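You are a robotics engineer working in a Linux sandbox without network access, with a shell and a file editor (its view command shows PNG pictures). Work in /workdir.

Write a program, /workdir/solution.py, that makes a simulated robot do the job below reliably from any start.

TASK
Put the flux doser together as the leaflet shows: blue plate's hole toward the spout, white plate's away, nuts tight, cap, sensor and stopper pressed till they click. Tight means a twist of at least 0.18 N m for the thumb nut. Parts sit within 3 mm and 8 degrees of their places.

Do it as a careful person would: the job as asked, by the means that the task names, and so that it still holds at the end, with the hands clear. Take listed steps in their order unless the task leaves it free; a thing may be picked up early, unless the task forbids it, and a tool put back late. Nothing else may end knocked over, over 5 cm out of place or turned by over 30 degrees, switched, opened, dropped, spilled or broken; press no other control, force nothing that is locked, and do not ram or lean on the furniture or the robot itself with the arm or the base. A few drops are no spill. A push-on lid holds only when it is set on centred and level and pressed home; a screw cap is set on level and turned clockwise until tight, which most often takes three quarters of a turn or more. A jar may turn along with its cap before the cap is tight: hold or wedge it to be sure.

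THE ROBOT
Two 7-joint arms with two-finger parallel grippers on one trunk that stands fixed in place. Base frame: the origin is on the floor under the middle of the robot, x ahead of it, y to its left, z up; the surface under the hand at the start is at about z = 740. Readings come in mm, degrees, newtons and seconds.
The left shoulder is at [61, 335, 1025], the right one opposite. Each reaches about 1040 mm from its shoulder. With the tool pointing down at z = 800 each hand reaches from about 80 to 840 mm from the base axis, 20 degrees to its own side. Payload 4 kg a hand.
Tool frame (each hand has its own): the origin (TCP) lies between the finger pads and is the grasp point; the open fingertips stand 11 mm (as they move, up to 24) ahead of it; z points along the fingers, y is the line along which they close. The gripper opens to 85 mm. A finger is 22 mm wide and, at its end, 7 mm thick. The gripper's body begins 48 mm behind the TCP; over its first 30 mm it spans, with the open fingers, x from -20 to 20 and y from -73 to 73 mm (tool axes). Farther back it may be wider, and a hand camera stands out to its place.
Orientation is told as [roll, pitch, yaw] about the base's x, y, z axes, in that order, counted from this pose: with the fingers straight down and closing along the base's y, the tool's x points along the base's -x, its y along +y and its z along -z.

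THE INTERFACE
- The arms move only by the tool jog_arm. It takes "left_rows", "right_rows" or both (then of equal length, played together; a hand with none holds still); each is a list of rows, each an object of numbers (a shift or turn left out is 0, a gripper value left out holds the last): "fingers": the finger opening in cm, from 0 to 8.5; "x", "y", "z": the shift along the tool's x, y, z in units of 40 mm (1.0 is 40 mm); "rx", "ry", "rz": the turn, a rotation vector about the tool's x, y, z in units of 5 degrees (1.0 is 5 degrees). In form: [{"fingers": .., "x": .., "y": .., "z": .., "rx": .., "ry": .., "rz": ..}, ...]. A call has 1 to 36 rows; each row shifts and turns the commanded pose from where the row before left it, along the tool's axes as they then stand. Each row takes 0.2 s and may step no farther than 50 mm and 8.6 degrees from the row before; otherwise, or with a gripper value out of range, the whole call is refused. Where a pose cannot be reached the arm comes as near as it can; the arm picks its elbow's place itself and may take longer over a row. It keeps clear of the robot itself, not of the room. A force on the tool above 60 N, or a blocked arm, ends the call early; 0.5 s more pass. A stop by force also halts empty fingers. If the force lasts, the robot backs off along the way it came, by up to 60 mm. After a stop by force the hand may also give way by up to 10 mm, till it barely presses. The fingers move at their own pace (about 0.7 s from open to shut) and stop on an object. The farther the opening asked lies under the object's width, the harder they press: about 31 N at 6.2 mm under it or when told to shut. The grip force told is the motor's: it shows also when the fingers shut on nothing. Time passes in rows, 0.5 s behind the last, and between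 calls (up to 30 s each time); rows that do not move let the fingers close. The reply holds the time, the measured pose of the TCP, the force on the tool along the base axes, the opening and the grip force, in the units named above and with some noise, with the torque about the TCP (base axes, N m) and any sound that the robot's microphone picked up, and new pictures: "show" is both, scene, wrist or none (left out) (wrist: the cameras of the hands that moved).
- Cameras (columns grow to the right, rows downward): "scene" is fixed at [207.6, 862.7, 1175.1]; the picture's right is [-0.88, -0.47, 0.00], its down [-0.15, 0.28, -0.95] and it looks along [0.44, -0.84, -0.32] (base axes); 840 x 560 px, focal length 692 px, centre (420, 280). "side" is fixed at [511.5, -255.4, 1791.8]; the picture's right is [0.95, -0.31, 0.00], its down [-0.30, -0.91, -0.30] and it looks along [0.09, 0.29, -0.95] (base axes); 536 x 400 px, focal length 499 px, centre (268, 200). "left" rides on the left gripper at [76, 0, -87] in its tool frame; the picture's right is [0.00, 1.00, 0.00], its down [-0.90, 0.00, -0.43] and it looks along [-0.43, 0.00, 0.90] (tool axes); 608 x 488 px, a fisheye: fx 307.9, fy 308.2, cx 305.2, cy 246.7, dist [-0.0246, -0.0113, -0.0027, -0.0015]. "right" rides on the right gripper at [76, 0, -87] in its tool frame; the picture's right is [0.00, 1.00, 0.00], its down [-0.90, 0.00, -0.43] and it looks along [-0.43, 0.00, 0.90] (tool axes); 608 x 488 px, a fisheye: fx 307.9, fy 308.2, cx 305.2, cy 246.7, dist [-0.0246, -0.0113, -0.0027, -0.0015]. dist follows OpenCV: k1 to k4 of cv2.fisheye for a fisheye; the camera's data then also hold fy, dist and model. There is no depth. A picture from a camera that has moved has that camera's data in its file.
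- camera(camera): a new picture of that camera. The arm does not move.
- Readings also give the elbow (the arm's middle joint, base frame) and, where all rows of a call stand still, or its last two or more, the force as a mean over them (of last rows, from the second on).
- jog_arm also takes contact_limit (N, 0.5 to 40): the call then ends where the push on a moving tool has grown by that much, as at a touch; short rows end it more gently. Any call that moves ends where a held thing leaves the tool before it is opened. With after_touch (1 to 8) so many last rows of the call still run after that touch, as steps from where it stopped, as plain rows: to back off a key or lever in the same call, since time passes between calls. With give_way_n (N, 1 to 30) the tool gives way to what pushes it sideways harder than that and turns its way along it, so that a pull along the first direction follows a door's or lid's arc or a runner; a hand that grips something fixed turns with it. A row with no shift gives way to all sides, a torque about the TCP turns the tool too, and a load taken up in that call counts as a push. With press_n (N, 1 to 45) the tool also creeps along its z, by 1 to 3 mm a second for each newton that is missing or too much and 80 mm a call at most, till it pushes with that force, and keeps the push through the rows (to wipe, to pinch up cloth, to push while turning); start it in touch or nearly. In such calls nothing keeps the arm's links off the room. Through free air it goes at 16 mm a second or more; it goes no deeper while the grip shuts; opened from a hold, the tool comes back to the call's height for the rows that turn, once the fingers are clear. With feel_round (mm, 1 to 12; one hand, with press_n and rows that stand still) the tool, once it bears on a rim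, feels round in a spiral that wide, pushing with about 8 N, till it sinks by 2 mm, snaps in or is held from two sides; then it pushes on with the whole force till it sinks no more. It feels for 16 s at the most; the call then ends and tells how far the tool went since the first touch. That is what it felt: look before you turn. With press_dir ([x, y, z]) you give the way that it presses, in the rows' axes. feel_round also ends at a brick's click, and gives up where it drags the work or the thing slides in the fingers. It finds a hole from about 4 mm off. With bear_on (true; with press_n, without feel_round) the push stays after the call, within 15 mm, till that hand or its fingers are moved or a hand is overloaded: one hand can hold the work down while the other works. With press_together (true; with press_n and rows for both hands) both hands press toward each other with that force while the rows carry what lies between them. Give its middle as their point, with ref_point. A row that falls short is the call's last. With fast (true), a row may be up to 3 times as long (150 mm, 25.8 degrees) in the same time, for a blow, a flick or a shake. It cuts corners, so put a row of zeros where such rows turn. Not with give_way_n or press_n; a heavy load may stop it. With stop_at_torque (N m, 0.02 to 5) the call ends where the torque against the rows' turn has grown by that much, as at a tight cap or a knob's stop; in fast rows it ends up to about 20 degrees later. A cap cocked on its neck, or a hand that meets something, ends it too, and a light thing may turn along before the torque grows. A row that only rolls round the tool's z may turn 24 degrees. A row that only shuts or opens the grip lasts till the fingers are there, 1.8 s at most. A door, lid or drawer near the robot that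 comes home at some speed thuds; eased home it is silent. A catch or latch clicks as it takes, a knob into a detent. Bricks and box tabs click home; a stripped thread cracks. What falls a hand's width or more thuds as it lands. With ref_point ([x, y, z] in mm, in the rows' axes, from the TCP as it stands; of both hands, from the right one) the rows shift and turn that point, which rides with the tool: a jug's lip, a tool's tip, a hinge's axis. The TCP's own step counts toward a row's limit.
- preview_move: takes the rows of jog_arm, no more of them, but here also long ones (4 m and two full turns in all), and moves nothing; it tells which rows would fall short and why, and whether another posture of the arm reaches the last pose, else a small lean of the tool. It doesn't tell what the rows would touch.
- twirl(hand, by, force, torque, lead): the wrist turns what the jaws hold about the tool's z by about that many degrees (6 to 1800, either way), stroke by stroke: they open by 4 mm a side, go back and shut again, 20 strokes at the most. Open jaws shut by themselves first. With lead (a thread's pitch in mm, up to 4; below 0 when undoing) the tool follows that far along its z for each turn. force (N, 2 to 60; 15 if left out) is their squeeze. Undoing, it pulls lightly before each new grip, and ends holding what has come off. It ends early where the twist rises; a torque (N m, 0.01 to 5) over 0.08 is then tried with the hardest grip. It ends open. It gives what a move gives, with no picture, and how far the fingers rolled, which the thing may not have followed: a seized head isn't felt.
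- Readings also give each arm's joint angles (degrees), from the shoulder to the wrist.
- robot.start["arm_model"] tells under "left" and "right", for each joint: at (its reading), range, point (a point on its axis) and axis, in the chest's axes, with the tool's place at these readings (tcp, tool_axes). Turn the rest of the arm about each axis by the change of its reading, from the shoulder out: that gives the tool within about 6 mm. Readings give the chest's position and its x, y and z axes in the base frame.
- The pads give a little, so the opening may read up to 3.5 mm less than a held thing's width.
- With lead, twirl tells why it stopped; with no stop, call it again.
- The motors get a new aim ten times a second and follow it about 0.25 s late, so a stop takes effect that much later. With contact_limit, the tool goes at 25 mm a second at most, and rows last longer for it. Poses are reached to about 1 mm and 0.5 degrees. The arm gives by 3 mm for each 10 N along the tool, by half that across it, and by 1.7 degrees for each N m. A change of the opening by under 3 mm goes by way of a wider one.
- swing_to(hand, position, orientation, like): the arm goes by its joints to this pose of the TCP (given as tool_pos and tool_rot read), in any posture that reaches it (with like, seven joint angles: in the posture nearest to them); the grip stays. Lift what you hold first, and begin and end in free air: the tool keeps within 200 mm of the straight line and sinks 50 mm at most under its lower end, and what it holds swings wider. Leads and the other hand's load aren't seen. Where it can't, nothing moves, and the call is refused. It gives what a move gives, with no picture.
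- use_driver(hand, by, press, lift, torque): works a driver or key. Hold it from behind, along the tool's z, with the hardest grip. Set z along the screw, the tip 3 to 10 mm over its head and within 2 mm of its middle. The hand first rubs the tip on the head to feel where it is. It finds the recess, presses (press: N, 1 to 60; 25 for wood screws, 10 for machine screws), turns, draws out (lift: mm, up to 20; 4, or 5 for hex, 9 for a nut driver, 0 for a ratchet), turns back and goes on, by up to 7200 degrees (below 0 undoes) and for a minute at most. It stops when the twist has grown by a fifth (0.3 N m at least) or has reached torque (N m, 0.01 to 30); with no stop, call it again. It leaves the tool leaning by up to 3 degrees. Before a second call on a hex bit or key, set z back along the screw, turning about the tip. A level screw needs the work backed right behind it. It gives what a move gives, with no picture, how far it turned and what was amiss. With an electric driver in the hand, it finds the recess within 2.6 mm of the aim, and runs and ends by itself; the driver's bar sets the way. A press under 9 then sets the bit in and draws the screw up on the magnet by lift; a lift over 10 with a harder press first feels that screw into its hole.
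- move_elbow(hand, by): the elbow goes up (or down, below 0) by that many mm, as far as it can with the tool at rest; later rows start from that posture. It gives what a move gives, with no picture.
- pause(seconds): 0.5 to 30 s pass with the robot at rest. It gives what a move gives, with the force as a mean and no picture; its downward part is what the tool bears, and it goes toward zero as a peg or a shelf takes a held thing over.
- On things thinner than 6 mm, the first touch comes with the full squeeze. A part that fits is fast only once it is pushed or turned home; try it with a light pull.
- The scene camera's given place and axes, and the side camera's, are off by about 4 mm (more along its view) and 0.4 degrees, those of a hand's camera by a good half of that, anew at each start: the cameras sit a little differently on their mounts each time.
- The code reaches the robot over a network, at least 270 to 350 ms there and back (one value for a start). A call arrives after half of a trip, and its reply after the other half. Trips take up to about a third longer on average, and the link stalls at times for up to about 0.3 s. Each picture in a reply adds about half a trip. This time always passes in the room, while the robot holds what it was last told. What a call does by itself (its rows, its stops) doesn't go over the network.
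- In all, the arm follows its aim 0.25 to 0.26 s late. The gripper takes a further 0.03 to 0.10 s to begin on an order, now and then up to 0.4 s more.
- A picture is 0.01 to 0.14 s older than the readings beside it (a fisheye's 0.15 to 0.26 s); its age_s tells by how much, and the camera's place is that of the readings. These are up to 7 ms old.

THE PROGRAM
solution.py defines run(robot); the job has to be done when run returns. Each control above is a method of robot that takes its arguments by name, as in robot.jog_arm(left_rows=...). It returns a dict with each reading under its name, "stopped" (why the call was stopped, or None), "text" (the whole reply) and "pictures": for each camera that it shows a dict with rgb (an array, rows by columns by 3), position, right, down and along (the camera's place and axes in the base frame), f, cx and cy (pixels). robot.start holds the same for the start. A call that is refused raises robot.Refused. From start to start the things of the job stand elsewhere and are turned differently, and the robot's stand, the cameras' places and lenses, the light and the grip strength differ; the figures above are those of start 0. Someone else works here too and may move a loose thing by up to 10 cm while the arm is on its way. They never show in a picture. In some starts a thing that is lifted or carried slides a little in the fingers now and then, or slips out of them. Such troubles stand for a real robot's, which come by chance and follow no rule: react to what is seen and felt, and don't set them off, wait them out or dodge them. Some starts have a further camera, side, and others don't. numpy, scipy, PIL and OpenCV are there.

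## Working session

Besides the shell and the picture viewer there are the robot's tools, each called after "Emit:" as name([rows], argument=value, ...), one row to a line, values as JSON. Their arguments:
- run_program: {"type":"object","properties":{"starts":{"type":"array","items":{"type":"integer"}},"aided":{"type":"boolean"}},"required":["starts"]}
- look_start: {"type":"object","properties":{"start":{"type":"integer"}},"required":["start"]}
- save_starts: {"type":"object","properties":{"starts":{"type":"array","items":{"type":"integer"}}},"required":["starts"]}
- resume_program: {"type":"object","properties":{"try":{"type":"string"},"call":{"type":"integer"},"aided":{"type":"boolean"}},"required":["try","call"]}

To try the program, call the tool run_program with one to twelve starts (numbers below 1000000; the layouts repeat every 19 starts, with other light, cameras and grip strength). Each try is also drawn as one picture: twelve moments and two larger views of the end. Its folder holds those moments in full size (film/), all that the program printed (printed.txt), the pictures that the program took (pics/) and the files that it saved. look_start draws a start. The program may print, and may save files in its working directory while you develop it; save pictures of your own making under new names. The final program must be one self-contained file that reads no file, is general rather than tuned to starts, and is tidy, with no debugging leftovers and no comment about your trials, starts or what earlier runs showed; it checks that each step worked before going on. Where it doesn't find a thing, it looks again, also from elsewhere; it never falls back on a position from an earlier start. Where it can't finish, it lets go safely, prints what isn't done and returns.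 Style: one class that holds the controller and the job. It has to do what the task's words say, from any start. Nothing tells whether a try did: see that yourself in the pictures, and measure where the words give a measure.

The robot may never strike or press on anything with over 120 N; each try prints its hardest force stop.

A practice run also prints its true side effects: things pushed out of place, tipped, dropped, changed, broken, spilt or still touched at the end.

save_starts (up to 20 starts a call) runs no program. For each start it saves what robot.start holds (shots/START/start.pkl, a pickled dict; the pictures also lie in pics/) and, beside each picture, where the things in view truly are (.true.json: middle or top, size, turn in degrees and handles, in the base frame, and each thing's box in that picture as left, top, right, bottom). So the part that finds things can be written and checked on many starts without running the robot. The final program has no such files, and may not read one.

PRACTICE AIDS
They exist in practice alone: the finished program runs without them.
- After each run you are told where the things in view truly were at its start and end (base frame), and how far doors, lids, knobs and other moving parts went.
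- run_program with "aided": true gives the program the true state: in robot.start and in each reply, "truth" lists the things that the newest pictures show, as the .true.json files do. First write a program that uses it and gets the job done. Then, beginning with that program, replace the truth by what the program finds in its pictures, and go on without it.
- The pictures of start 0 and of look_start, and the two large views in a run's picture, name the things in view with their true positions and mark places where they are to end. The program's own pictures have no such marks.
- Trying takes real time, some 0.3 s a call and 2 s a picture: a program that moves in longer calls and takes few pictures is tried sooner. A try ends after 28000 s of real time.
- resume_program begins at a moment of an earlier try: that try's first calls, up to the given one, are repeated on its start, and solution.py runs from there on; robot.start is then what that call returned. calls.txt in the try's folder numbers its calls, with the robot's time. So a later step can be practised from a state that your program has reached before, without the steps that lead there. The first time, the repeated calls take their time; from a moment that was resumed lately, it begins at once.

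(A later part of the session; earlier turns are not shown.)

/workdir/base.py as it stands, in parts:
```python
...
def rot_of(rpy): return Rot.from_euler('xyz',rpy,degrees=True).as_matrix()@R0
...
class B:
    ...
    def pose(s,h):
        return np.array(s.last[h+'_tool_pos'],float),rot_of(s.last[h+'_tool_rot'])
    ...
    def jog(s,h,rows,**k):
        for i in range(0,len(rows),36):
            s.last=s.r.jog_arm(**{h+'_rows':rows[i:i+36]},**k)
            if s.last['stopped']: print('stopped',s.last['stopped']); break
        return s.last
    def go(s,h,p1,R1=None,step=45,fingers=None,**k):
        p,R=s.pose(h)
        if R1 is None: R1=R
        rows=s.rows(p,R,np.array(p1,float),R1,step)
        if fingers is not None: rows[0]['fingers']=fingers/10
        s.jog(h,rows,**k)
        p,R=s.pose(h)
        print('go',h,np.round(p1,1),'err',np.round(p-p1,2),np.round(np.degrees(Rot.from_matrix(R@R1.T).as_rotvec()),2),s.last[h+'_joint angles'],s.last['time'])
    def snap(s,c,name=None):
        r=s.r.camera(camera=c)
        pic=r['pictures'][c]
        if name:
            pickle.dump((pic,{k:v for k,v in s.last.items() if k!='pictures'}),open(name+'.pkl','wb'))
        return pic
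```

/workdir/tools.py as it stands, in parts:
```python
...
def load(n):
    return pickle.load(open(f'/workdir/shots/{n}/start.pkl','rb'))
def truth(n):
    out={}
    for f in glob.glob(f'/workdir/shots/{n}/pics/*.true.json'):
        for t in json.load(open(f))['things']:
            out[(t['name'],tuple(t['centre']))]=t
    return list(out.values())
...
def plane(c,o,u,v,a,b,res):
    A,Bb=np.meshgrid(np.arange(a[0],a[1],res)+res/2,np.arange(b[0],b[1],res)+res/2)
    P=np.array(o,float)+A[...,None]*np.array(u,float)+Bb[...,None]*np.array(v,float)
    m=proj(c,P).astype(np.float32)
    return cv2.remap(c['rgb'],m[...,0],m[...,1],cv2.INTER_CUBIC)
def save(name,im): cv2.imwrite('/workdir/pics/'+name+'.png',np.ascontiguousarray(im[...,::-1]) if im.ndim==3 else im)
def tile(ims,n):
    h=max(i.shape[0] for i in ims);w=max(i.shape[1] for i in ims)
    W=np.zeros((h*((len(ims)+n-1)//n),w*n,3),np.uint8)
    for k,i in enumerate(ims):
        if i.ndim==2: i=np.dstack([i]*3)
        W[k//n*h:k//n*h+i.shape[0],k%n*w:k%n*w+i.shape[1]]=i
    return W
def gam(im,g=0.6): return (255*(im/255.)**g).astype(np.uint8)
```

View /workdir/pics/a.png

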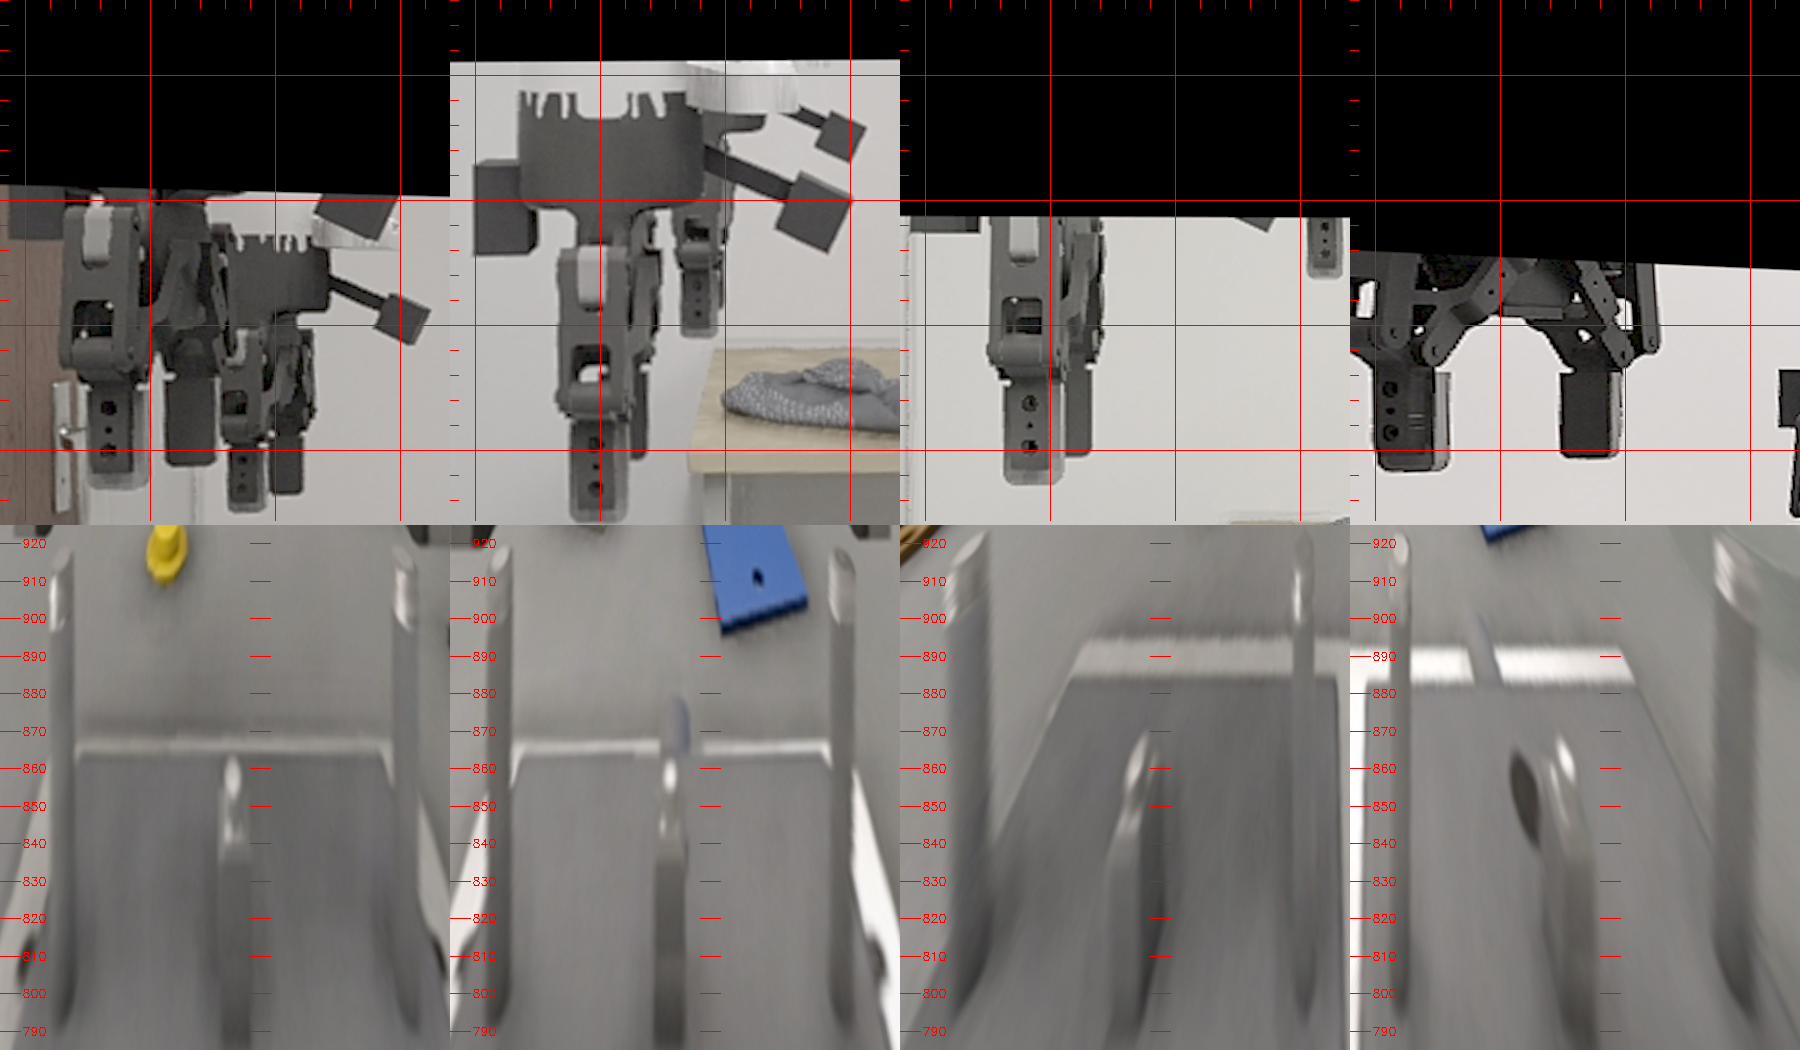

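```bash
cd /workdir; cat > explore.py <<'E'
def run(robot):
    b=B(robot)
    h='left'
    for yaw in (0,90,180):
        b.go(h,[480,560,1020],rot_of([0,0,yaw]),fingers=54)
        b.snap('scene',f'g_{yaw}')
    b.go(h,[480,560,1100],rot_of([0,-60,90]),fingers=54)
    b.snap('scene',f'g_under')
    b.go(h,[480,400,1000],rot_of([0,0,90]))
    b.go(h,[420,390,800],rot_of([0,0,90]))
    def rd(tag):
        L=b.last; print(tag,L['time'],L[h+'_tool_pos'],L[h+'_tool_rot'],L[h+'_contact_force'],L[h+'_width'],L['stopped'])
    rd('start')
    for d in ([0,0,0],[0,0,0],[.3,0,0],[.3,0,0],[.3,0,0],[-.3,0,0],[-.3,0,0],[-.3,0,0],[0,.3,0],[0,.3,0],[0,-.3,0],[0,-.3,0],[0,1,0],[0,-1,0],[0,0,.5],[0,0,-.5],[0,0,10],[0,0,-10],[0,0,0]):
        b.jog(h,[dict(x=d[0]/40,y=d[1]/40,z=d[2]/40)]); rd(d)
    for w in (85,70,54,40,26,16,0):
        b.go(h,[420,390,772],rot_of([0,0,90]),fingers=w)
        b.jog(h,[{}]*4); rd('open')
        b.jog(h,[dict(z=1/40)]*30,contact_limit=3); rd(w)
        print(b.last['text'].split('\n')[0:2])
        b.last=robot.pause(seconds=0.5); rd('pause')
    b.go(h,[420,390,800],rot_of([0,0,90]))
E
cat base.py explore.py > solution.py
```

```text
(no output)
```

Emit:
run_program(starts=[2])

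```text
start 2: the program ran to its end; ended at 103 s after 58 calls; force stops 0; side effects: none; picture: runs/004_start2/film.png
truly, at the start (base frame, mm): doser drive middle [570.0, 103.0, 829.0], turned -89.0 degrees; outlet plate middle [425.0, 58.0, 745.0], turned -9.0 degrees; pocket wheel middle [651.0, 349.0, 746.0], turned -18.0 degrees; wheel housing middle [613.0, -64.0, 746.0], turned 21.0 degrees; inlet plate middle [382.0, 165.0, 748.0], turned -165.0 degrees; stirrer middle [519.0, 283.0, 748.0], turned 112.0 degrees; barrel middle [496.0, -74.0, 767.0], turned 98.0 degrees; bottle holder middle [589.0, -229.0, 747.0], turned -103.0 degrees; shaft cap middle [405.0, 277.0, 747.0], turned -43.0 degrees; thumb nut middle [396.0, -223.0, 748.0], turned -87.0 degrees; thumb nut middle [436.0, -150.0, 748.0], turned -8.0 degrees; level sensor middle [393.0, -118.0, 769.0], turned 152.0 degrees; dust stopper middle [681.0, 143.0, 755.0], turned -41.0 degrees
truly, at the end (base frame, mm): doser drive middle [570.0, 103.0, 829.0], turned -89.0 degrees; outlet plate middle [425.0, 58.0, 745.0], turned -9.0 degrees; pocket wheel middle [651.0, 349.0, 746.0], turned -18.0 degrees; wheel housing middle [613.0, -64.0, 746.0], turned 21.0 degrees; inlet plate middle [382.0, 165.0, 748.0], turned -165.0 degrees; stirrer middle [519.0, 283.0, 748.0], turned 112.0 degrees; barrel middle [496.0, -74.0, 767.0], turned 98.0 degrees; bottle holder middle [589.0, -229.0, 747.0], turned -103.0 degrees; shaft cap middle [405.0, 277.0, 747.0], turned -43.0 degrees; thumb nut middle [396.0, -223.0, 748.0], turned -87.0 degrees; thumb nut middle [436.0, -150.0, 748.0], turned -8.0 degrees; level sensor middle [393.0, -118.0, 769.0], turned 152.0 degrees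; dust stopper middle [681.0, 143.0, 755.0], turned -41.0 degrees; mask middle [533.0, 520.0, 748.0], turned -90.0 degrees; mask middle [523.0, 605.0, 748.0], turned -90.0 degrees; mask middle [623.0, 515.0, 748.0], turned -90.0 degrees
sked; the commanded pose now lies on the row's line, as far along as the tool got
['time: 77.4', 'left_tool_pos: [420.0, 389.7, 762.3]']
pause 78.8 [420.0, 389.7, 762.3] [0.0, 0.2, 90.2] [-0.7, 0.5, 0.1] 40.2 None
go left [420 390 772] err [-0.5  0.2  0.7] [ 0.3 -0.  -0.3] [-31.4, 39.4, -30.9, 121.0, 41.1, 30.3, 59.9] 79.9
open 81.7 [419.5, 389.7, 772.4] [0.1, -0.3, 89.7] [0.0, 0.0, -0.4] 26.2 None
stopped stopped in row 12 (left hand): the force on the tool changed by as much as was asked; the commanded pose now lies on the row's line, as far along as the tool got
26 85.0 [419.8, 389.5, 763.7] [0.1, -0.3, 89.7] [-0.4, 0.5, -0.9] 26.2 stopped in row 12 (left hand): the force on the tool changed by as much as was asked; the commanded pose now lies on the row's line, as far along as the tool got
['time: 85.0', 'left_tool_pos: [419.8, 389.5, 763.7]']
pause 86.5 [419.8, 389.6, 763.8] [0.1, -0.3, 89.7] [-0.4, -0.6, -0.4] 26.2 None
go left [420 390 772] err [ 0.1 -0.1 -0.5] [-0.2 -0.   0.2] [-31.9, 39.7, -31.1, 121.0, 40.8, 30.0, 60.1] 88.2
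open 89.9 [420.0, 389.9, 771.4] [0.0, 0.2, 90.2] [-0.3, -0.3, -0.4] 16.4 None
stopped stopped in row 10 (left hand): the force on the tool changed by as much as was asked; the commanded pose now lies on the row's line, as far along as the tool got
16 92.9 [420.6, 390.3, 764.2] [0.0, 0.2, 90.2] [0.7, -0.6, 0.3] 16.4 stopped in row 10 (left hand): the force on the tool changed by as much as was asked; the commanded pose now lies on the row's line, as far along as the tool got
['time: 92.9', 'left_tool_pos: [420.6, 390.3, 764.2]']
pause 94.3 [420.6, 390.3, 764.2] [0.0, 0.2, 90.2] [-0.7, 0.2, -0.3] 16.4 None
go left [420 390 772] err [-1.   0.1  0.2] [ 0.2 -0.  -0.2] [-31.5, 39.4, -30.9, 121.2, 41.0, 30.1, 59.9] 96.0
open 97.7 [419.0, 389.9, 772.1] [0.0, -0.2, 89.8] [-0.3, -0.1, -0.7] 0.0 None
stopped stopped in row 11 (left hand): the force on the tool changed by as much as was asked; the commanded pose now lies on the row's line, as far along as the tool got
0 100.7 [420.1, 390.1, 763.9] [0.0, -0.2, 89.8] [-0.3, 0.3, -0.1] 0.0 stopped in row 11 (left hand): the force on the tool changed by as much as was asked; the commanded pose now lies on the row's line, as far along as the tool got
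['time: 100.7', 'left_tool_pos: [420.1, 390.1, 763.9]']
pause 102.2 [419.1, 390.1, 764.0] [0.0, -0.2, 89.8] [0.4, 1.0, -0.4] 0.0 None
go left [420 390 800] err [-0.6 -0.4 -0.9] [ 0.3 -0.1 -0.2] [-34.3, 36.3, -34.9, 120.2, 37.3, 34.5, 63.1] 103.3
```

```bash
cd /workdir; grep -v "^stopped\|^\[" runs/004_start2/printed.txt | cut -c1-110 | head -44; python3 - <<'E'
from tools import *
ims=[]
for n in ('0','90','180','under'):
    c,st=pickle.load(open(f'runs/004_start2/g_{n}.pkl','rb')); p=np.array(st['left_tool_pos'])
    d=p-c['position']; d[2]=0; d/=np.linalg.norm(d); u=np.array([d[1],-d[0],0])
    im=gam(plane(c,p,u,[0,0,-1],(-120,120),(-190,30),0.5),0.5)
    for x in range(-100,120,50): cv2.line(im,(int((x+120)/.5),0),(int((x+120)/.5),520),(255,0,0),1)
    for z in range(-150,30,50): cv2.line(im,(0,int((z+190)/.5)),(480,int((z+190)/.5)),(255,0,0),1)
    ims.append(im)
save('a',tile(ims,4))
E
```

```text
go left [ 480  560 1020] err [-0.2 -0.6  0.2] [0. 0. 0.] [-65.6, 42.8, -73.8, 78.4, 40.7, 87.8, 175.3] 3.6
go left [ 480  560 1020] err [0.7 1.3 0.4] [ 0.2  0.1 -0.2] [-58.2, 33.2, -51.2, 78.4, 25.8, 80.5, 97.6] 8.3
go left [ 480  560 1020] err [-0.3 -0.9  0.5] [-0.3 -0.1  0.4] [-47.2, 27.4, -29.2, 79.1, 13.0, 76.9, 17.4] 12
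go left [ 480  560 1100] err [ 1.   0.5 -0.4] [ 0.    0.2  -0.25] [-17.8, 24.9, -32.2, 98.8, 69.7, 90.1, 55.6]
go left [ 480  400 1000] err [ 0.6 -0.4  0.5] [ 0.2 -0.2 -0.1] [-42.4, 25.5, -48.4, 91.8, 20.1, 71.6, 80.4] 19
go left [420 390 800] err [-1.5 -0.4 -0.1] [ 0.1 -0.  -0.1] [-34.9, 36.4, -35.6, 120.2, 37.5, 34.7, 62.8] 21.9
start 21.9 [418.5, 389.6, 799.9] [0.0, -0.1, 89.9] [0.4, -0.3, 0.9] 54.3 None
go left [420 390 772] err [ 0.3 -1.3 -0.2] [-0.2 -0.   0.2] [-31.9, 39.7, -31.4, 120.9, 41.0, 30.2, 59.7] 45.5
open 47.2 [420.4, 388.7, 771.9] [-0.1, 0.2, 90.2] [0.4, 0.2, 0.4] 85.1 None
85 52.9 [419.3, 389.4, 750.9] [0.0, 0.1, 90.2] [-0.7, 0.7, 0.5] 85.1 stopped in row 24 (left hand): the force 
pause 54.3 [419.4, 389.5, 750.9] [0.0, 0.1, 90.2] [0.6, -0.2, -0.4] 85.1 None
go left [420 390 772] err [0.7 0.4 0.4] [ 0.3 -0.  -0.3] [-31.5, 39.6, -31.1, 120.9, 41.3, 30.4, 59.8] 55.4
open 57.1 [420.4, 390.1, 771.9] [0.1, -0.3, 89.7] [-0.2, -0.6, 0.2] 70.4 None
70 61.6 [420.4, 390.3, 756.0] [0.1, -0.3, 89.7] [0.0, -0.4, 0.6] 70.4 stopped in row 18 (left hand): the force
pause 63.0 [420.6, 390.4, 756.0] [0.1, -0.3, 89.7] [-0.1, -0.9, -0.1] 70.4 None
go left [420 390 772] err [0.6 0.4 0. ] [-0.1 -0.1  0.1] [-32.1, 39.7, -31.3, 120.9, 40.9, 30.1, 60.0] 64.1
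open 65.8 [420.5, 390.4, 771.6] [0.0, 0.2, 90.2] [-0.5, 0.8, 0.3] 54.5 None
54 69.6 [420.4, 390.5, 760.0] [0.0, 0.2, 90.2] [0.4, -0.3, 0.7] 54.5 stopped in row 14 (left hand): the force 
pause 71.0 [420.4, 390.5, 760.0] [0.0, 0.2, 90.2] [0.8, -0.4, 0.0] 54.5 None
go left [420 390 772] err [ 0.  -0.7  0.1] [-0.1 -0.1  0.1] [-31.9, 39.6, -31.2, 121.0, 40.9, 30.0, 59.9] 72.2
open 73.9 [419.9, 389.2, 771.8] [0.0, 0.2, 90.2] [-0.3, 0.8, -0.1] 40.2 None
40 77.4 [420.0, 389.7, 762.3] [0.0, 0.2, 90.2] [0.0, 0.0, 0.8] 40.2 stopped in row 13 (left hand): the force o
pause 78.8 [420.0, 389.7, 762.3] [0.0, 0.2, 90.2] [-0.7, 0.5, 0.1] 40.2 None
go left [420 390 772] err [-0.5  0.2  0.7] [ 0.3 -0.  -0.3] [-31.4, 39.4, -30.9, 121.0, 41.1, 30.3, 59.9] 79.9
open 81.7 [419.5, 389.7, 772.4] [0.1, -0.3, 89.7] [0.0, 0.0, -0.4] 26.2 None
26 85.0 [419.8, 389.5, 763.7] [0.1, -0.3, 89.7] [-0.4, 0.5, -0.9] 26.2 stopped in row 12 (left hand): the forc
pause 86.5 [419.8, 389.6, 763.8] [0.1, -0.3, 89.7] [-0.4, -0.6, -0.4] 26.2 None
go left [420 390 772] err [ 0.1 -0.1 -0.5] [-0.2 -0.   0.2] [-31.9, 39.7, -31.1, 121.0, 40.8, 30.0, 60.1] 88.2
open 89.9 [420.0, 389.9, 771.4] [0.0, 0.2, 90.2] [-0.3, -0.3, -0.4] 16.4 None
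16 92.9 [420.6, 390.3, 764.2] [0.0, 0.2, 90.2] [0.7, -0.6, 0.3] 16.4 stopped in row 10 (left hand): the force 
pause 94.3 [420.6, 390.3, 764.2] [0.0, 0.2, 90.2] [-0.7, 0.2, -0.3] 16.4 None
go left [420 390 772] err [-1.   0.1  0.2] [ 0.2 -0.  -0.2] [-31.5, 39.4, -30.9, 121.2, 41.0, 30.1, 59.9] 96.0
open 97.7 [419.0, 389.9, 772.1] [0.0, -0.2, 89.8] [-0.3, -0.1, -0.7] 0.0 None
0 100.7 [420.1, 390.1, 763.9] [0.0, -0.2, 89.8] [-0.3, 0.3, -0.1] 0.0 stopped in row 11 (left hand): the force
pause 102.2 [419.1, 390.1, 764.0] [0.0, -0.2, 89.8] [0.4, 1.0, -0.4] 0.0 None
go left [420 390 800] err [-0.6 -0.4 -0.9] [ 0.3 -0.1 -0.2] [-34.3, 36.3, -34.9, 120.2, 37.3, 34.5, 63.1] 103.
```

View /workdir/pics/a.png

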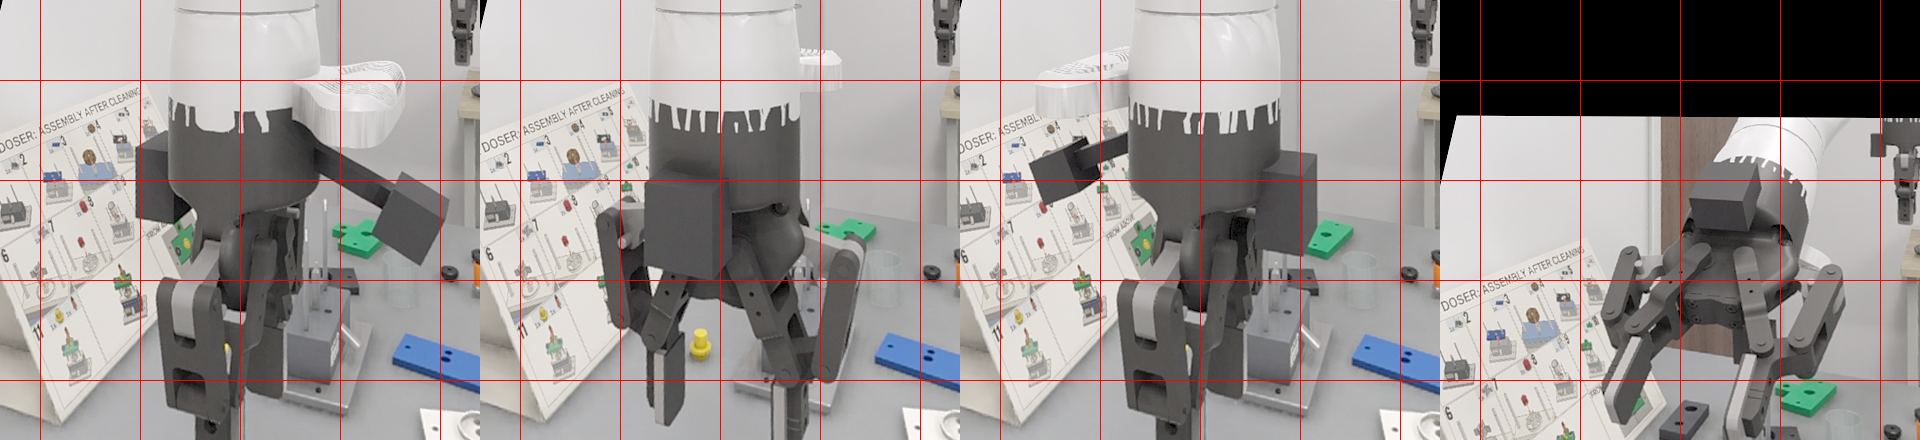

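```bash
cd /workdir; grep "^\[" runs/004_start2/printed.txt | cut -c1-110 | head -19; python3 - <<'E'
from tools import *
# layouts, top view
col={'outlet plate':(40,80,255),'pocket wheel':(180,120,40),'wheel housing':(0,0,0),'inlet plate':(255,255,255),'stirrer':(200,200,200),'barrel':(150,255,255),'bottle holder':(0,200,0),'shaft cap':(255,0,0),'thumb nut':(30,30,30),'level sensor':(255,128,0),'dust stopper':(255,255,0),'doser drive':(80,80,120),'parts block':(120,0,120),'mask':(200,160,0)}
ims=[]
k=0.33
for n in range(19):
    im=np.full((int(750*k),int(1150*k),3),128,np.uint8); im[0]=0; im[:,0]=0
    f=lambda x,y:(int((600-y)*k),int((1000-x)*k))
    for sy in (335,-335): cv2.circle(im,f(61,sy),int(730*k),(90,90,90),1)
    for t in truth(n):
        a=np.radians(t['yaw']);u=np.array([np.cos(a),np.sin(a)]);v=np.array([-u[1],u[0]]);c=np.array(t['centre'][:2]);s=t['size']
        if abs(s[0]-s[1])<5: cv2.circle(im,f(*c),int(s[0]/2*k+.5),col[t['name']],-1)
        else: cv2.fillPoly(im,[np.array([f(*(c+i*u*s[0]/2+j*v*s[1]/2)) for i,j in ((1,1),(1,-1),(-1,-1),(-1,1))])],col.get(t['name'],(255,0,255)))
    cv2.putText(im,str(n),(4,14),0,.5,(0,0,0))
    ims.append(im)
save('a',tile(ims,5))
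E
```

```text
[0, 0, 0] 23.1 [418.8, 389.8, 800.1] [-0.1, -0.1, 89.9] [0.1, -0.5, 0.6] 54.3 None
[0, 0, 0] 24.2 [418.8, 389.8, 800.1] [-0.1, -0.1, 89.9] [0.4, -0.3, -0.2] 54.3 None
[0.3, 0, 0] 25.3 [419.0, 388.5, 800.0] [-0.1, -0.1, 89.9] [0.0, -0.2, 0.4] 54.3 None
[0.3, 0, 0] 26.4 [419.0, 388.6, 800.0] [-0.1, -0.1, 89.9] [0.8, -0.3, 0.5] 54.3 None
[0.3, 0, 0] 27.5 [419.0, 388.6, 800.0] [-0.1, -0.1, 89.9] [0.0, 0.0, -0.4] 54.3 None
[-0.3, 0, 0] 28.6 [419.0, 388.6, 800.0] [-0.1, -0.1, 89.9] [0.1, -0.2, 1.0] 54.3 None
[-0.3, 0, 0] 29.7 [419.0, 388.6, 800.0] [-0.1, -0.1, 89.9] [0.2, 0.0, 0.6] 54.3 None
[-0.3, 0, 0] 30.8 [419.0, 388.6, 800.0] [-0.1, -0.1, 89.9] [-0.5, -0.3, -0.3] 54.3 None
[0, 0.3, 0] 32.0 [419.0, 388.6, 800.0] [-0.1, -0.1, 89.9] [0.1, -0.2, -0.4] 54.3 None
[0, 0.3, 0] 33.3 [419.1, 388.9, 799.2] [-0.1, -0.1, 90.0] [0.3, 0.0, -0.3] 54.3 None
[0, -0.3, 0] 34.5 [419.4, 389.6, 799.8] [-0.1, -0.1, 90.0] [0.3, 0.4, 0.1] 54.3 None
[0, -0.3, 0] 35.6 [419.6, 389.3, 799.3] [-0.1, -0.1, 89.9] [-0.1, -0.3, 0.0] 54.3 None
[0, 1, 0] 36.8 [418.6, 389.2, 799.4] [-0.1, -0.1, 89.9] [1.0, -1.1, 0.9] 54.3 None
[0, -1, 0] 37.9 [419.5, 389.4, 799.6] [-0.1, -0.1, 89.9] [0.1, 0.3, -0.4] 54.3 None
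[0, 0, 0.5] 39.0 [419.5, 389.3, 799.6] [-0.1, -0.1, 89.9] [0.5, -0.7, 0.5] 54.3 None
[0, 0, -0.5] 40.2 [419.5, 389.3, 799.6] [-0.1, -0.1, 89.9] [-0.1, 0.2, -0.9] 54.3 None
[0, 0, 10] 41.5 [419.7, 388.2, 789.4] [0.0, 0.2, 90.2] [-0.4, -1.3, -0.9] 54.3 None
[0, 0, -10] 42.6 [419.3, 389.5, 799.3] [-0.1, 0.1, 90.2] [-0.6, -0.2, 0.7] 54.3 None
[0, 0, 0] 43.8 [419.4, 389.6, 799.2] [-0.1, 0.2, 90.2] [-0.3, 0.1, -0.3] 54.3 None
```

View /workdir/pics/a.png

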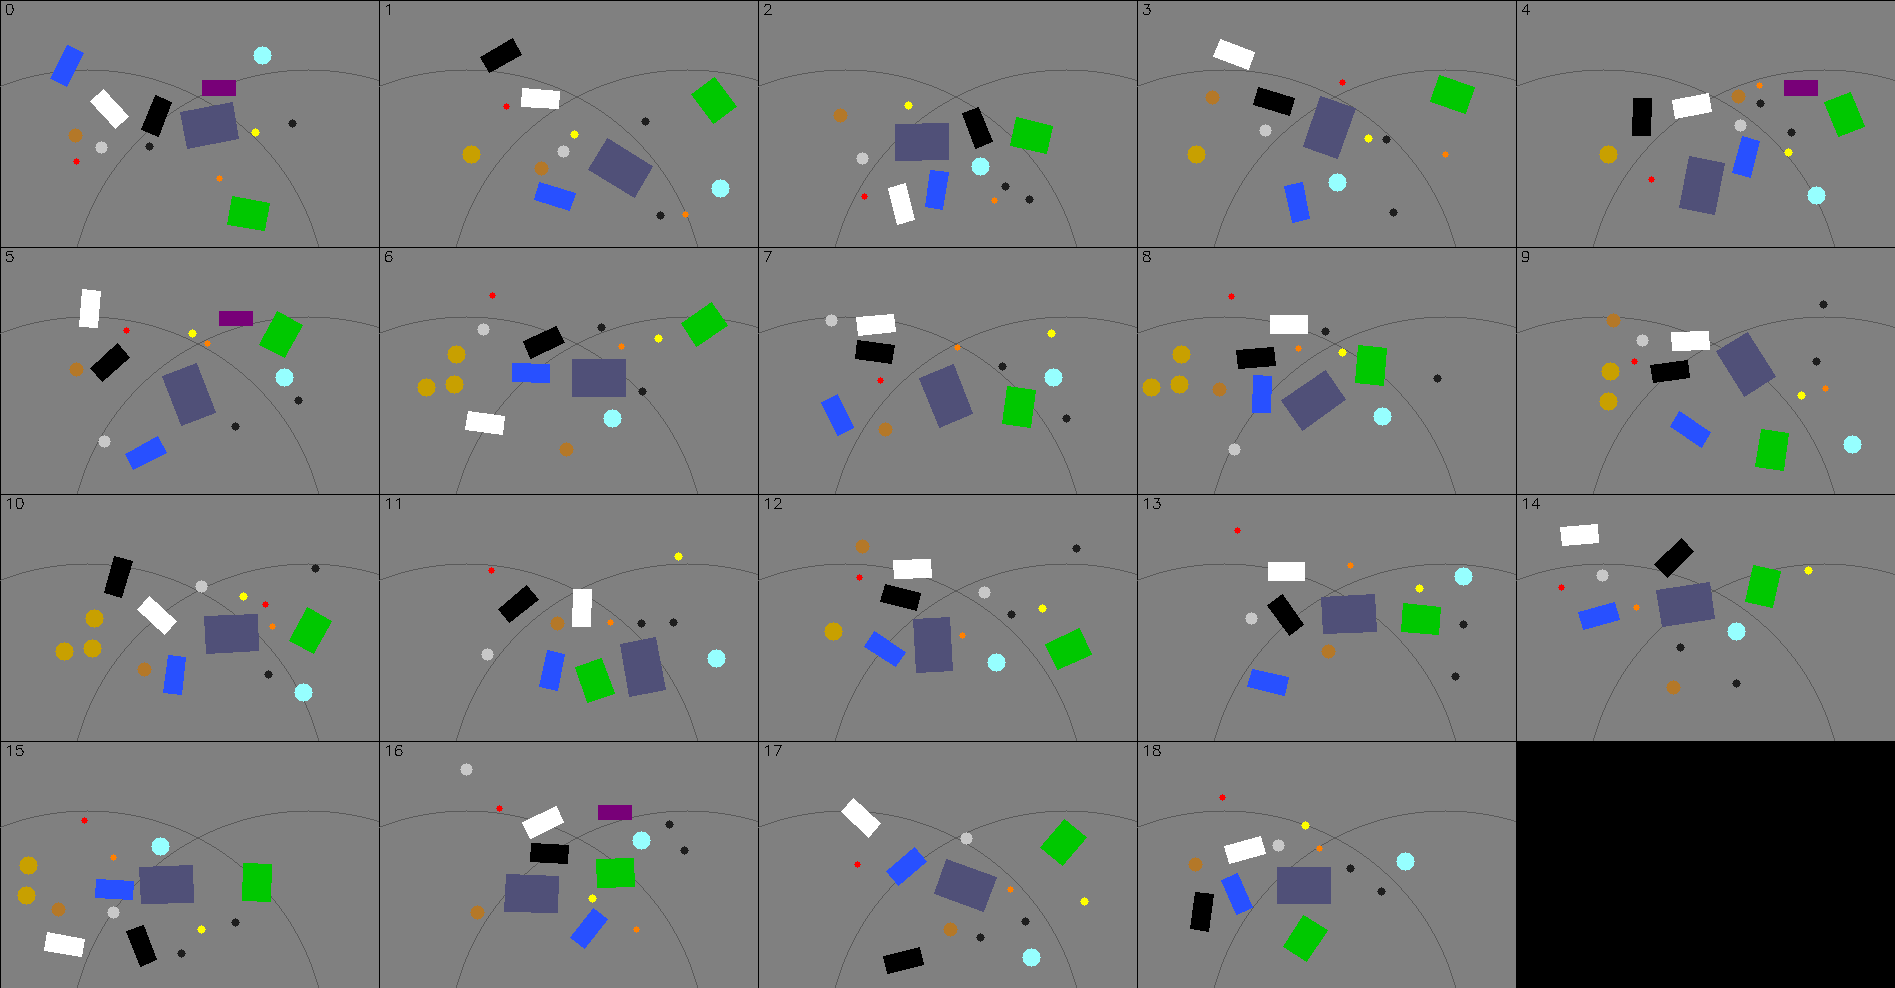

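```bash
cd /workdir; cat > explore.py <<'E'
def run(robot):
    b=B(robot)
    T={}; shots=[]
    def note(r):
        for t in r.get('truth') or []: T[(t['name'],tuple(t['centre']))]=t
    note(robot.start)
    def snap(h,tag):
        r=robot.camera(camera=h); note(r)
        shots.append((tag,h,r['pictures'][h],b.last[h+'_tool_pos'],b.last[h+'_tool_rot']))
    def goy(h,p,yaw,pitch=0):
        p0,R=b.pose(h); y0=Y[h]; n=int(abs(yaw-y0)//150)+1
        for i in range(1,n+1):
            b.go(h,p0+(np.array(p)-p0)*i/n,rot_of([0,pitch,y0+(yaw-y0)*i/n]))
        Y[h]=yaw
    Y=dict(left=0,right=0)
    d=[t for t in robot.start['truth'] if t['name']=='doser drive'][0]
    goy('right',[380,-400,1050],-30)
    for h,s in (('left',1),('right',-1)):
        for x,y,z,pitch in ((430,100,985,0),(620,110,985,0),(770,130,1030,-20),(770,380,1030,-20),(620,370,985,0),(430,340,985,0)):
            goy(h,[x,s*y,z],s*(10 if y>200 else 0),pitch); snap(h,'survey')
        c=np.array(d['centre'][:2]); sh=np.array([61,s*335]); az=np.degrees(np.arctan2(*(c-sh)[::-1]))
        if np.linalg.norm(c-sh)<690:
            for rel,z,off in ((30,950,0),(120,950,30),(210,950,60),(300,950,0)):
                yaw=az+s*rel; a=np.radians(yaw)
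                q=c+off*np.array([np.cos(a),np.sin(a)])
                if np.linalg.norm(q-sh)>690: q=c
                goy(h,[*q,z],yaw); snap(h,'drive')
        goy(h,[380,s*400,1050],s*30)
    pickle.dump((shots,list(T.values())),open('data.pkl','wb'))
    print([ (t['name'],t['centre'],t['size'],t['yaw']) for t in T.values() if 'leaf' in t['name']])
E
sed -i "s/        print('go',h/        if np.linalg.norm(p-p1)>3: print('go',h/" base.py
cat base.py explore.py > solution.py
```

```text
(no output)
```

Emit:
run_program(starts=[19,20,21], aided=true)

```text
start 19: the program ran to its end; ended at 75 s after 45 calls; force stops 0; side effects: none; picture: runs/005_start19/film.png
truly, at the start (base frame, mm): doser drive middle [619.0, -35.0, 829.0], turned 101.0 degrees; outlet plate middle [800.0, 396.0, 745.0], turned -27.0 degrees; pocket wheel middle [588.0, 371.0, 746.0], turned -35.0 degrees; wheel housing middle [649.0, 125.0, 746.0], turned 158.0 degrees; inlet plate middle [670.0, 268.0, 748.0], turned -138.0 degrees; stirrer middle [552.0, 291.0, 748.0], turned 84.0 degrees; barrel middle [832.0, -194.0, 767.0], turned -150.0 degrees; bottle holder middle [352.0, -153.0, 747.0], turned 80.0 degrees; shaft cap middle [512.0, 368.0, 747.0], turned 17.0 degrees; thumb nut middle [557.0, 148.0, 748.0], turned -83.0 degrees; thumb nut middle [626.0, -285.0, 748.0], turned -135.0 degrees; level sensor middle [458.0, -66.0, 769.0], turned 21.0 degrees; dust stopper middle [600.0, -174.0, 755.0], turned 46.0 degrees
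truly, at the end (base frame, mm): doser drive middle [619.0, -35.0, 829.0], turned 101.0 degrees; outlet plate middle [800.0, 396.0, 745.0], turned -27.0 degrees; pocket wheel middle [588.0, 371.0, 746.0], turned -35.0 degrees; wheel housing middle [649.0, 125.0, 746.0], turned 158.0 degrees; inlet plate middle [670.0, 268.0, 748.0], turned -138.0 degrees; stirrer middle [552.0, 291.0, 748.0], turned 84.0 degrees; barrel middle [832.0, -194.0, 767.0], turned -150.0 degrees; bottle holder middle [352.0, -153.0, 747.0], turned 80.0 degrees; shaft cap middle [512.0, 368.0, 747.0], turned 17.0 degrees; thumb nut middle [557.0, 148.0, 748.0], turned -83.0 degrees; thumb nut middle [626.0, -285.0, 748.0], turned -135.0 degrees; level sensor middle [458.0, -66.0, 769.0], turned 21.0 degrees; dust stopper middle [600.0, -174.0, 755.0], turned 46.0 degrees; mask middle [533.0, 520.0, 748.0], turned -90.0 degrees; mask middle [523.0, 605.0, 748.0], turned -90.0 degrees; mask middle [623.0, 515.0, 748.0], turned -90.0 degrees
go right [ 380. -400. 1050.] err [-2.   0.4  3.5] [ 0.31 -0.06  0.2 ] [-78.4, 18.9, -84.4, 100.5, 18.9, 78.1, 140.5] 1.9
go left [619. -35. 950.] err [-3.   1.3  1.6] [-0.08  0.31  0.25] [26.3, 58.8, -28.3, 31.9, 23.7, 92.5, 142.5] 17.6
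go left [620.9  -5.1 950. ] err [ 3.44 -0.34  1.  ] [-0.03 -0.4  -0.25] [26.6, 54.8, -14.1, 37.7, 11.8, 88.0, 58.6] 21.2
go right [ 430. -100.  985.] err [-1.6 -1.5 -3.2] [-0.4 -0.   0.2] [-8.0, 35.4, -65.8, 91.9, 33.4, 75.0, 117.3] 39.5
go right [ 620. -110.  985.] err [ 1.1 -0.3 -2.8] [0.1 0.6 0.2] [2.1, 53.6, -56.2, 50.9, 41.6, 91.9, 137.9] 41.8
go right [ 770. -380. 1030.] err [-1.2  2.6 -1.4] [ 0.17 -0.13  0.17] [-20.5, 52.0, -54.6, 47.0, 48.9, 76.8, 153.3] 47.1
go right [ 430. -340.  985.] err [ 2.4 -2.5 -0.9] [-0.05 -0.3  -0.2 ] [-51.8, 28.5, -72.1, 102.9, 29.1, 69.9, 141.2] 52.2
[('flux doser leaflet', [872.0, 103.0, 873.0], [420.0, 193.0, 265.0], -91.0)]

start 20: the program ran to its end; ended at 79 s after 45 calls; force stops 0; side effects: none; picture: runs/005_start20/film.png
truly, at the start (base frame, mm): doser drive middle [491.0, -133.0, 829.0], turned 59.0 degrees; outlet plate middle [404.0, 67.0, 745.0], turned 73.0 degrees; pocket wheel middle [490.0, 108.0, 746.0], turned 119.0 degrees; wheel housing middle [831.0, 229.0, 746.0], turned -60.0 degrees; inlet plate middle [701.0, 110.0, 748.0], turned -94.0 degrees; stirrer middle [541.0, 41.0, 748.0], turned -85.0 degrees; barrel middle [429.0, -436.0, 767.0], turned -17.0 degrees; bottle holder middle [695.0, -415.0, 747.0], turned -143.0 degrees; shaft cap middle [676.0, 214.0, 747.0], turned -99.0 degrees; thumb nut middle [633.0, -208.0, 748.0], turned 72.0 degrees; thumb nut middle [347.0, -253.0, 748.0], turned 59.0 degrees; level sensor middle [349.0, -329.0, 769.0], turned 59.0 degrees; dust stopper middle [592.0, 7.0, 755.0], turned -88.0 degrees
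truly, at the end (base frame, mm): doser drive middle [491.0, -133.0, 829.0], turned 59.0 degrees; outlet plate middle [404.0, 67.0, 745.0], turned 73.0 degrees; pocket wheel middle [490.0, 108.0, 746.0], turned 119.0 degrees; wheel housing middle [831.0, 229.0, 746.0], turned -60.0 degrees; inlet plate middle [701.0, 110.0, 748.0], turned -94.0 degrees; stirrer middle [541.0, 41.0, 748.0], turned -85.0 degrees; barrel middle [429.0, -436.0, 767.0], turned -17.0 degrees; bottle holder middle [695.0, -415.0, 747.0], turned -143.0 degrees; shaft cap middle [676.0, 214.0, 747.0], turned -99.0 degrees; thumb nut middle [633.0, -208.0, 748.0], turned 72.0 degrees; thumb nut middle [347.0, -253.0, 748.0], turned 59.0 degrees; level sensor middle [349.0, -329.0, 769.0], turned 59.0 degrees; dust stopper middle [592.0, 7.0, 755.0], turned -88.0 degrees; mask middle [523.0, 405.0, 748.0], turned -90.0 degrees; mask middle [533.0, 320.0, 748.0], turned -90.0 degrees; mask middle [613.0, 400.0, 748.0], turned -90.0 degrees
go left [ 770.  380. 1030.] err [0.5 3.7 3.4] [-0.37 -0.07 -0.04] [-5.8, 44.3, -5.8, 46.4, 6.7, 69.6, 171.1] 10.4
go left [430. 340. 985.] err [ 2.  -4.4  2. ] [-0.05  0.3   0.4 ] [-7.8, 12.9, -8.2, 103.4, 2.0, 64.1, 168.5] 15.2
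go left [ 491. -133.  950.] err [-4.1  0.8  1.2] [-0.1   0.03 -0.28] [40.2, 50.4, -19.1, 48.0, 14.6, 83.4, 143.3] 18.9
go right [ 430. -100.  985.] err [ 0.6 -0.9 -4.9] [-0.1  0.   0. ] [-0.9, 28.8, -49.4, 92.1, 22.9, 69.9, 127.0] 41.3
go right [ 620. -110.  985.] err [-0.7  2.   2.7] [-0.1  0.2  0.1] [5.9, 49.4, -42.5, 51.1, 30.8, 88.7, 142.4] 43.8
go right [ 770. -130. 1030.] err [2.8 0.1 1.1] [0.19 0.   0.17] [8.9, 54.3, -37.7, 32.6, 39.4, 80.6, 151.6] 46.1
go right [ 770. -380. 1030.] err [-3.2 -2.2  3.3] [-0.19  0.03 -0.17] [-17.1, 48.3, -40.5, 46.7, 36.7, 73.9, 157.8] 49.5
go right [ 620. -370.  985.] err [ 1.3  3.  -2.3] [ 0.38 -0.17 -0.1 ] [-24.3, 44.0, -44.4, 64.1, 29.1, 82.2, 154.8] 52.5
go right [ 430. -340.  985.] err [-2.6 -0.8 -2.2] [-0.45 -0.23 -0.2 ] [-42.5, 19.6, -53.5, 104.1, 17.8, 65.0, 152.7] 54.9
[('flux doser leaflet', [882.0, -105.0, 873.0], [420.0, 193.0, 265.0], -90.0)]

start 21: the program ran to its end; ended at 78 s after 45 calls; force stops 0; side effects: none; picture: runs/005_start21/film.png
truly, at the start (base frame, mm): doser drive middle [570.0, 103.0, 829.0], turned -89.0 degrees; outlet plate middle [425.0, 59.0, 745.0], turned -9.0 degrees; pocket wheel middle [651.0, 350.0, 746.0], turned -18.0 degrees; wheel housing middle [613.0, -64.0, 746.0], turned 21.0 degrees; inlet plate middle [382.0, 165.0, 748.0], turned -165.0 degrees; stirrer middle [519.0, 283.0, 748.0], turned 112.0 degrees; barrel middle [496.0, -74.0, 767.0], turned 98.0 degrees; bottle holder middle [589.0, -229.0, 747.0], turned -103.0 degrees; shaft cap middle [405.0, 277.0, 747.0], turned -43.0 degrees; thumb nut middle [396.0, -222.0, 748.0], turned -87.0 degrees; thumb nut middle [436.0, -150.0, 748.0], turned -8.0 degrees; level sensor middle [393.0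, -118.0, 769.0], turned 152.0 degrees; dust stopper middle [681.0, 143.0, 755.0], turned -41.0 degrees; parts block middle [733.0, -65.0, 749.0], turned -90.0 degrees
truly, at the end (base frame, mm): doser drive middle [570.0, 103.0, 829.0], turned -89.0 degrees; outlet plate middle [425.0, 59.0, 745.0], turned -9.0 degrees; pocket wheel middle [651.0, 350.0, 746.0], turned -18.0 degrees; wheel housing middle [613.0, -64.0, 746.0], turned 21.0 degrees; inlet plate middle [382.0, 165.0, 748.0], turned -165.0 degrees; stirrer middle [519.0, 283.0, 748.0], turned 112.0 degrees; barrel middle [496.0, -74.0, 767.0], turned 98.0 degrees; bottle holder middle [589.0, -229.0, 747.0], turned -103.0 degrees; shaft cap middle [405.0, 277.0, 747.0], turned -43.0 degrees; thumb nut middle [396.0, -222.0, 748.0], turned -87.0 degrees; thumb nut middle [436.0, -150.0, 748.0], turned -8.0 degrees; level sensor middle [393.0, -118.0, 769.0], turned 152.0 degrees; dust stopper middle [681.0, 143.0, 755.0], turned -41.0 degrees; mask middle [533.0, 520.0, 748.0], turned -90.0 degrees; mask middle [523.0, 605.0, 748.0], turned -90.0 degrees; mask middle [623.0, 515.0, 748.0], turned -90.0 degrees
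go left [430. 340. 985.] err [-0.2 -2.7  2.6] [ 0.21 -0.06  0.1 ] [-33.1, 16.2, -40.3, 103.3, 11.7, 64.7, 158.7] 15.4
go right [ 430. -100.  985.] err [-1.8 -1.7  2.1] [0.2 0.  0. ] [-5.9, 31.4, -58.8, 91.9, 27.7, 72.5, 122.3] 41.0
go right [570. 103. 950.] err [-2.2 -1.8  1.2] [ 0.    0.   -0.01] [30.2, 61.8, -47.1, 31.2, 40.4, 95.3, 138.0] 57.2
[('flux doser leaflet', [882.0, 95.0, 873.0], [420.0, 193.0, 265.0], -90.0)]
```

```bash
cd /workdir; sed -i "s/if np.linalg.norm(p-p1)>3: print/if np.linalg.norm(p-p1)>10: print/" base.py; sed -i "/if 'leaf' in/d" explore.py; cat base.py explore.py > solution.py
```

```text
(no output)
```

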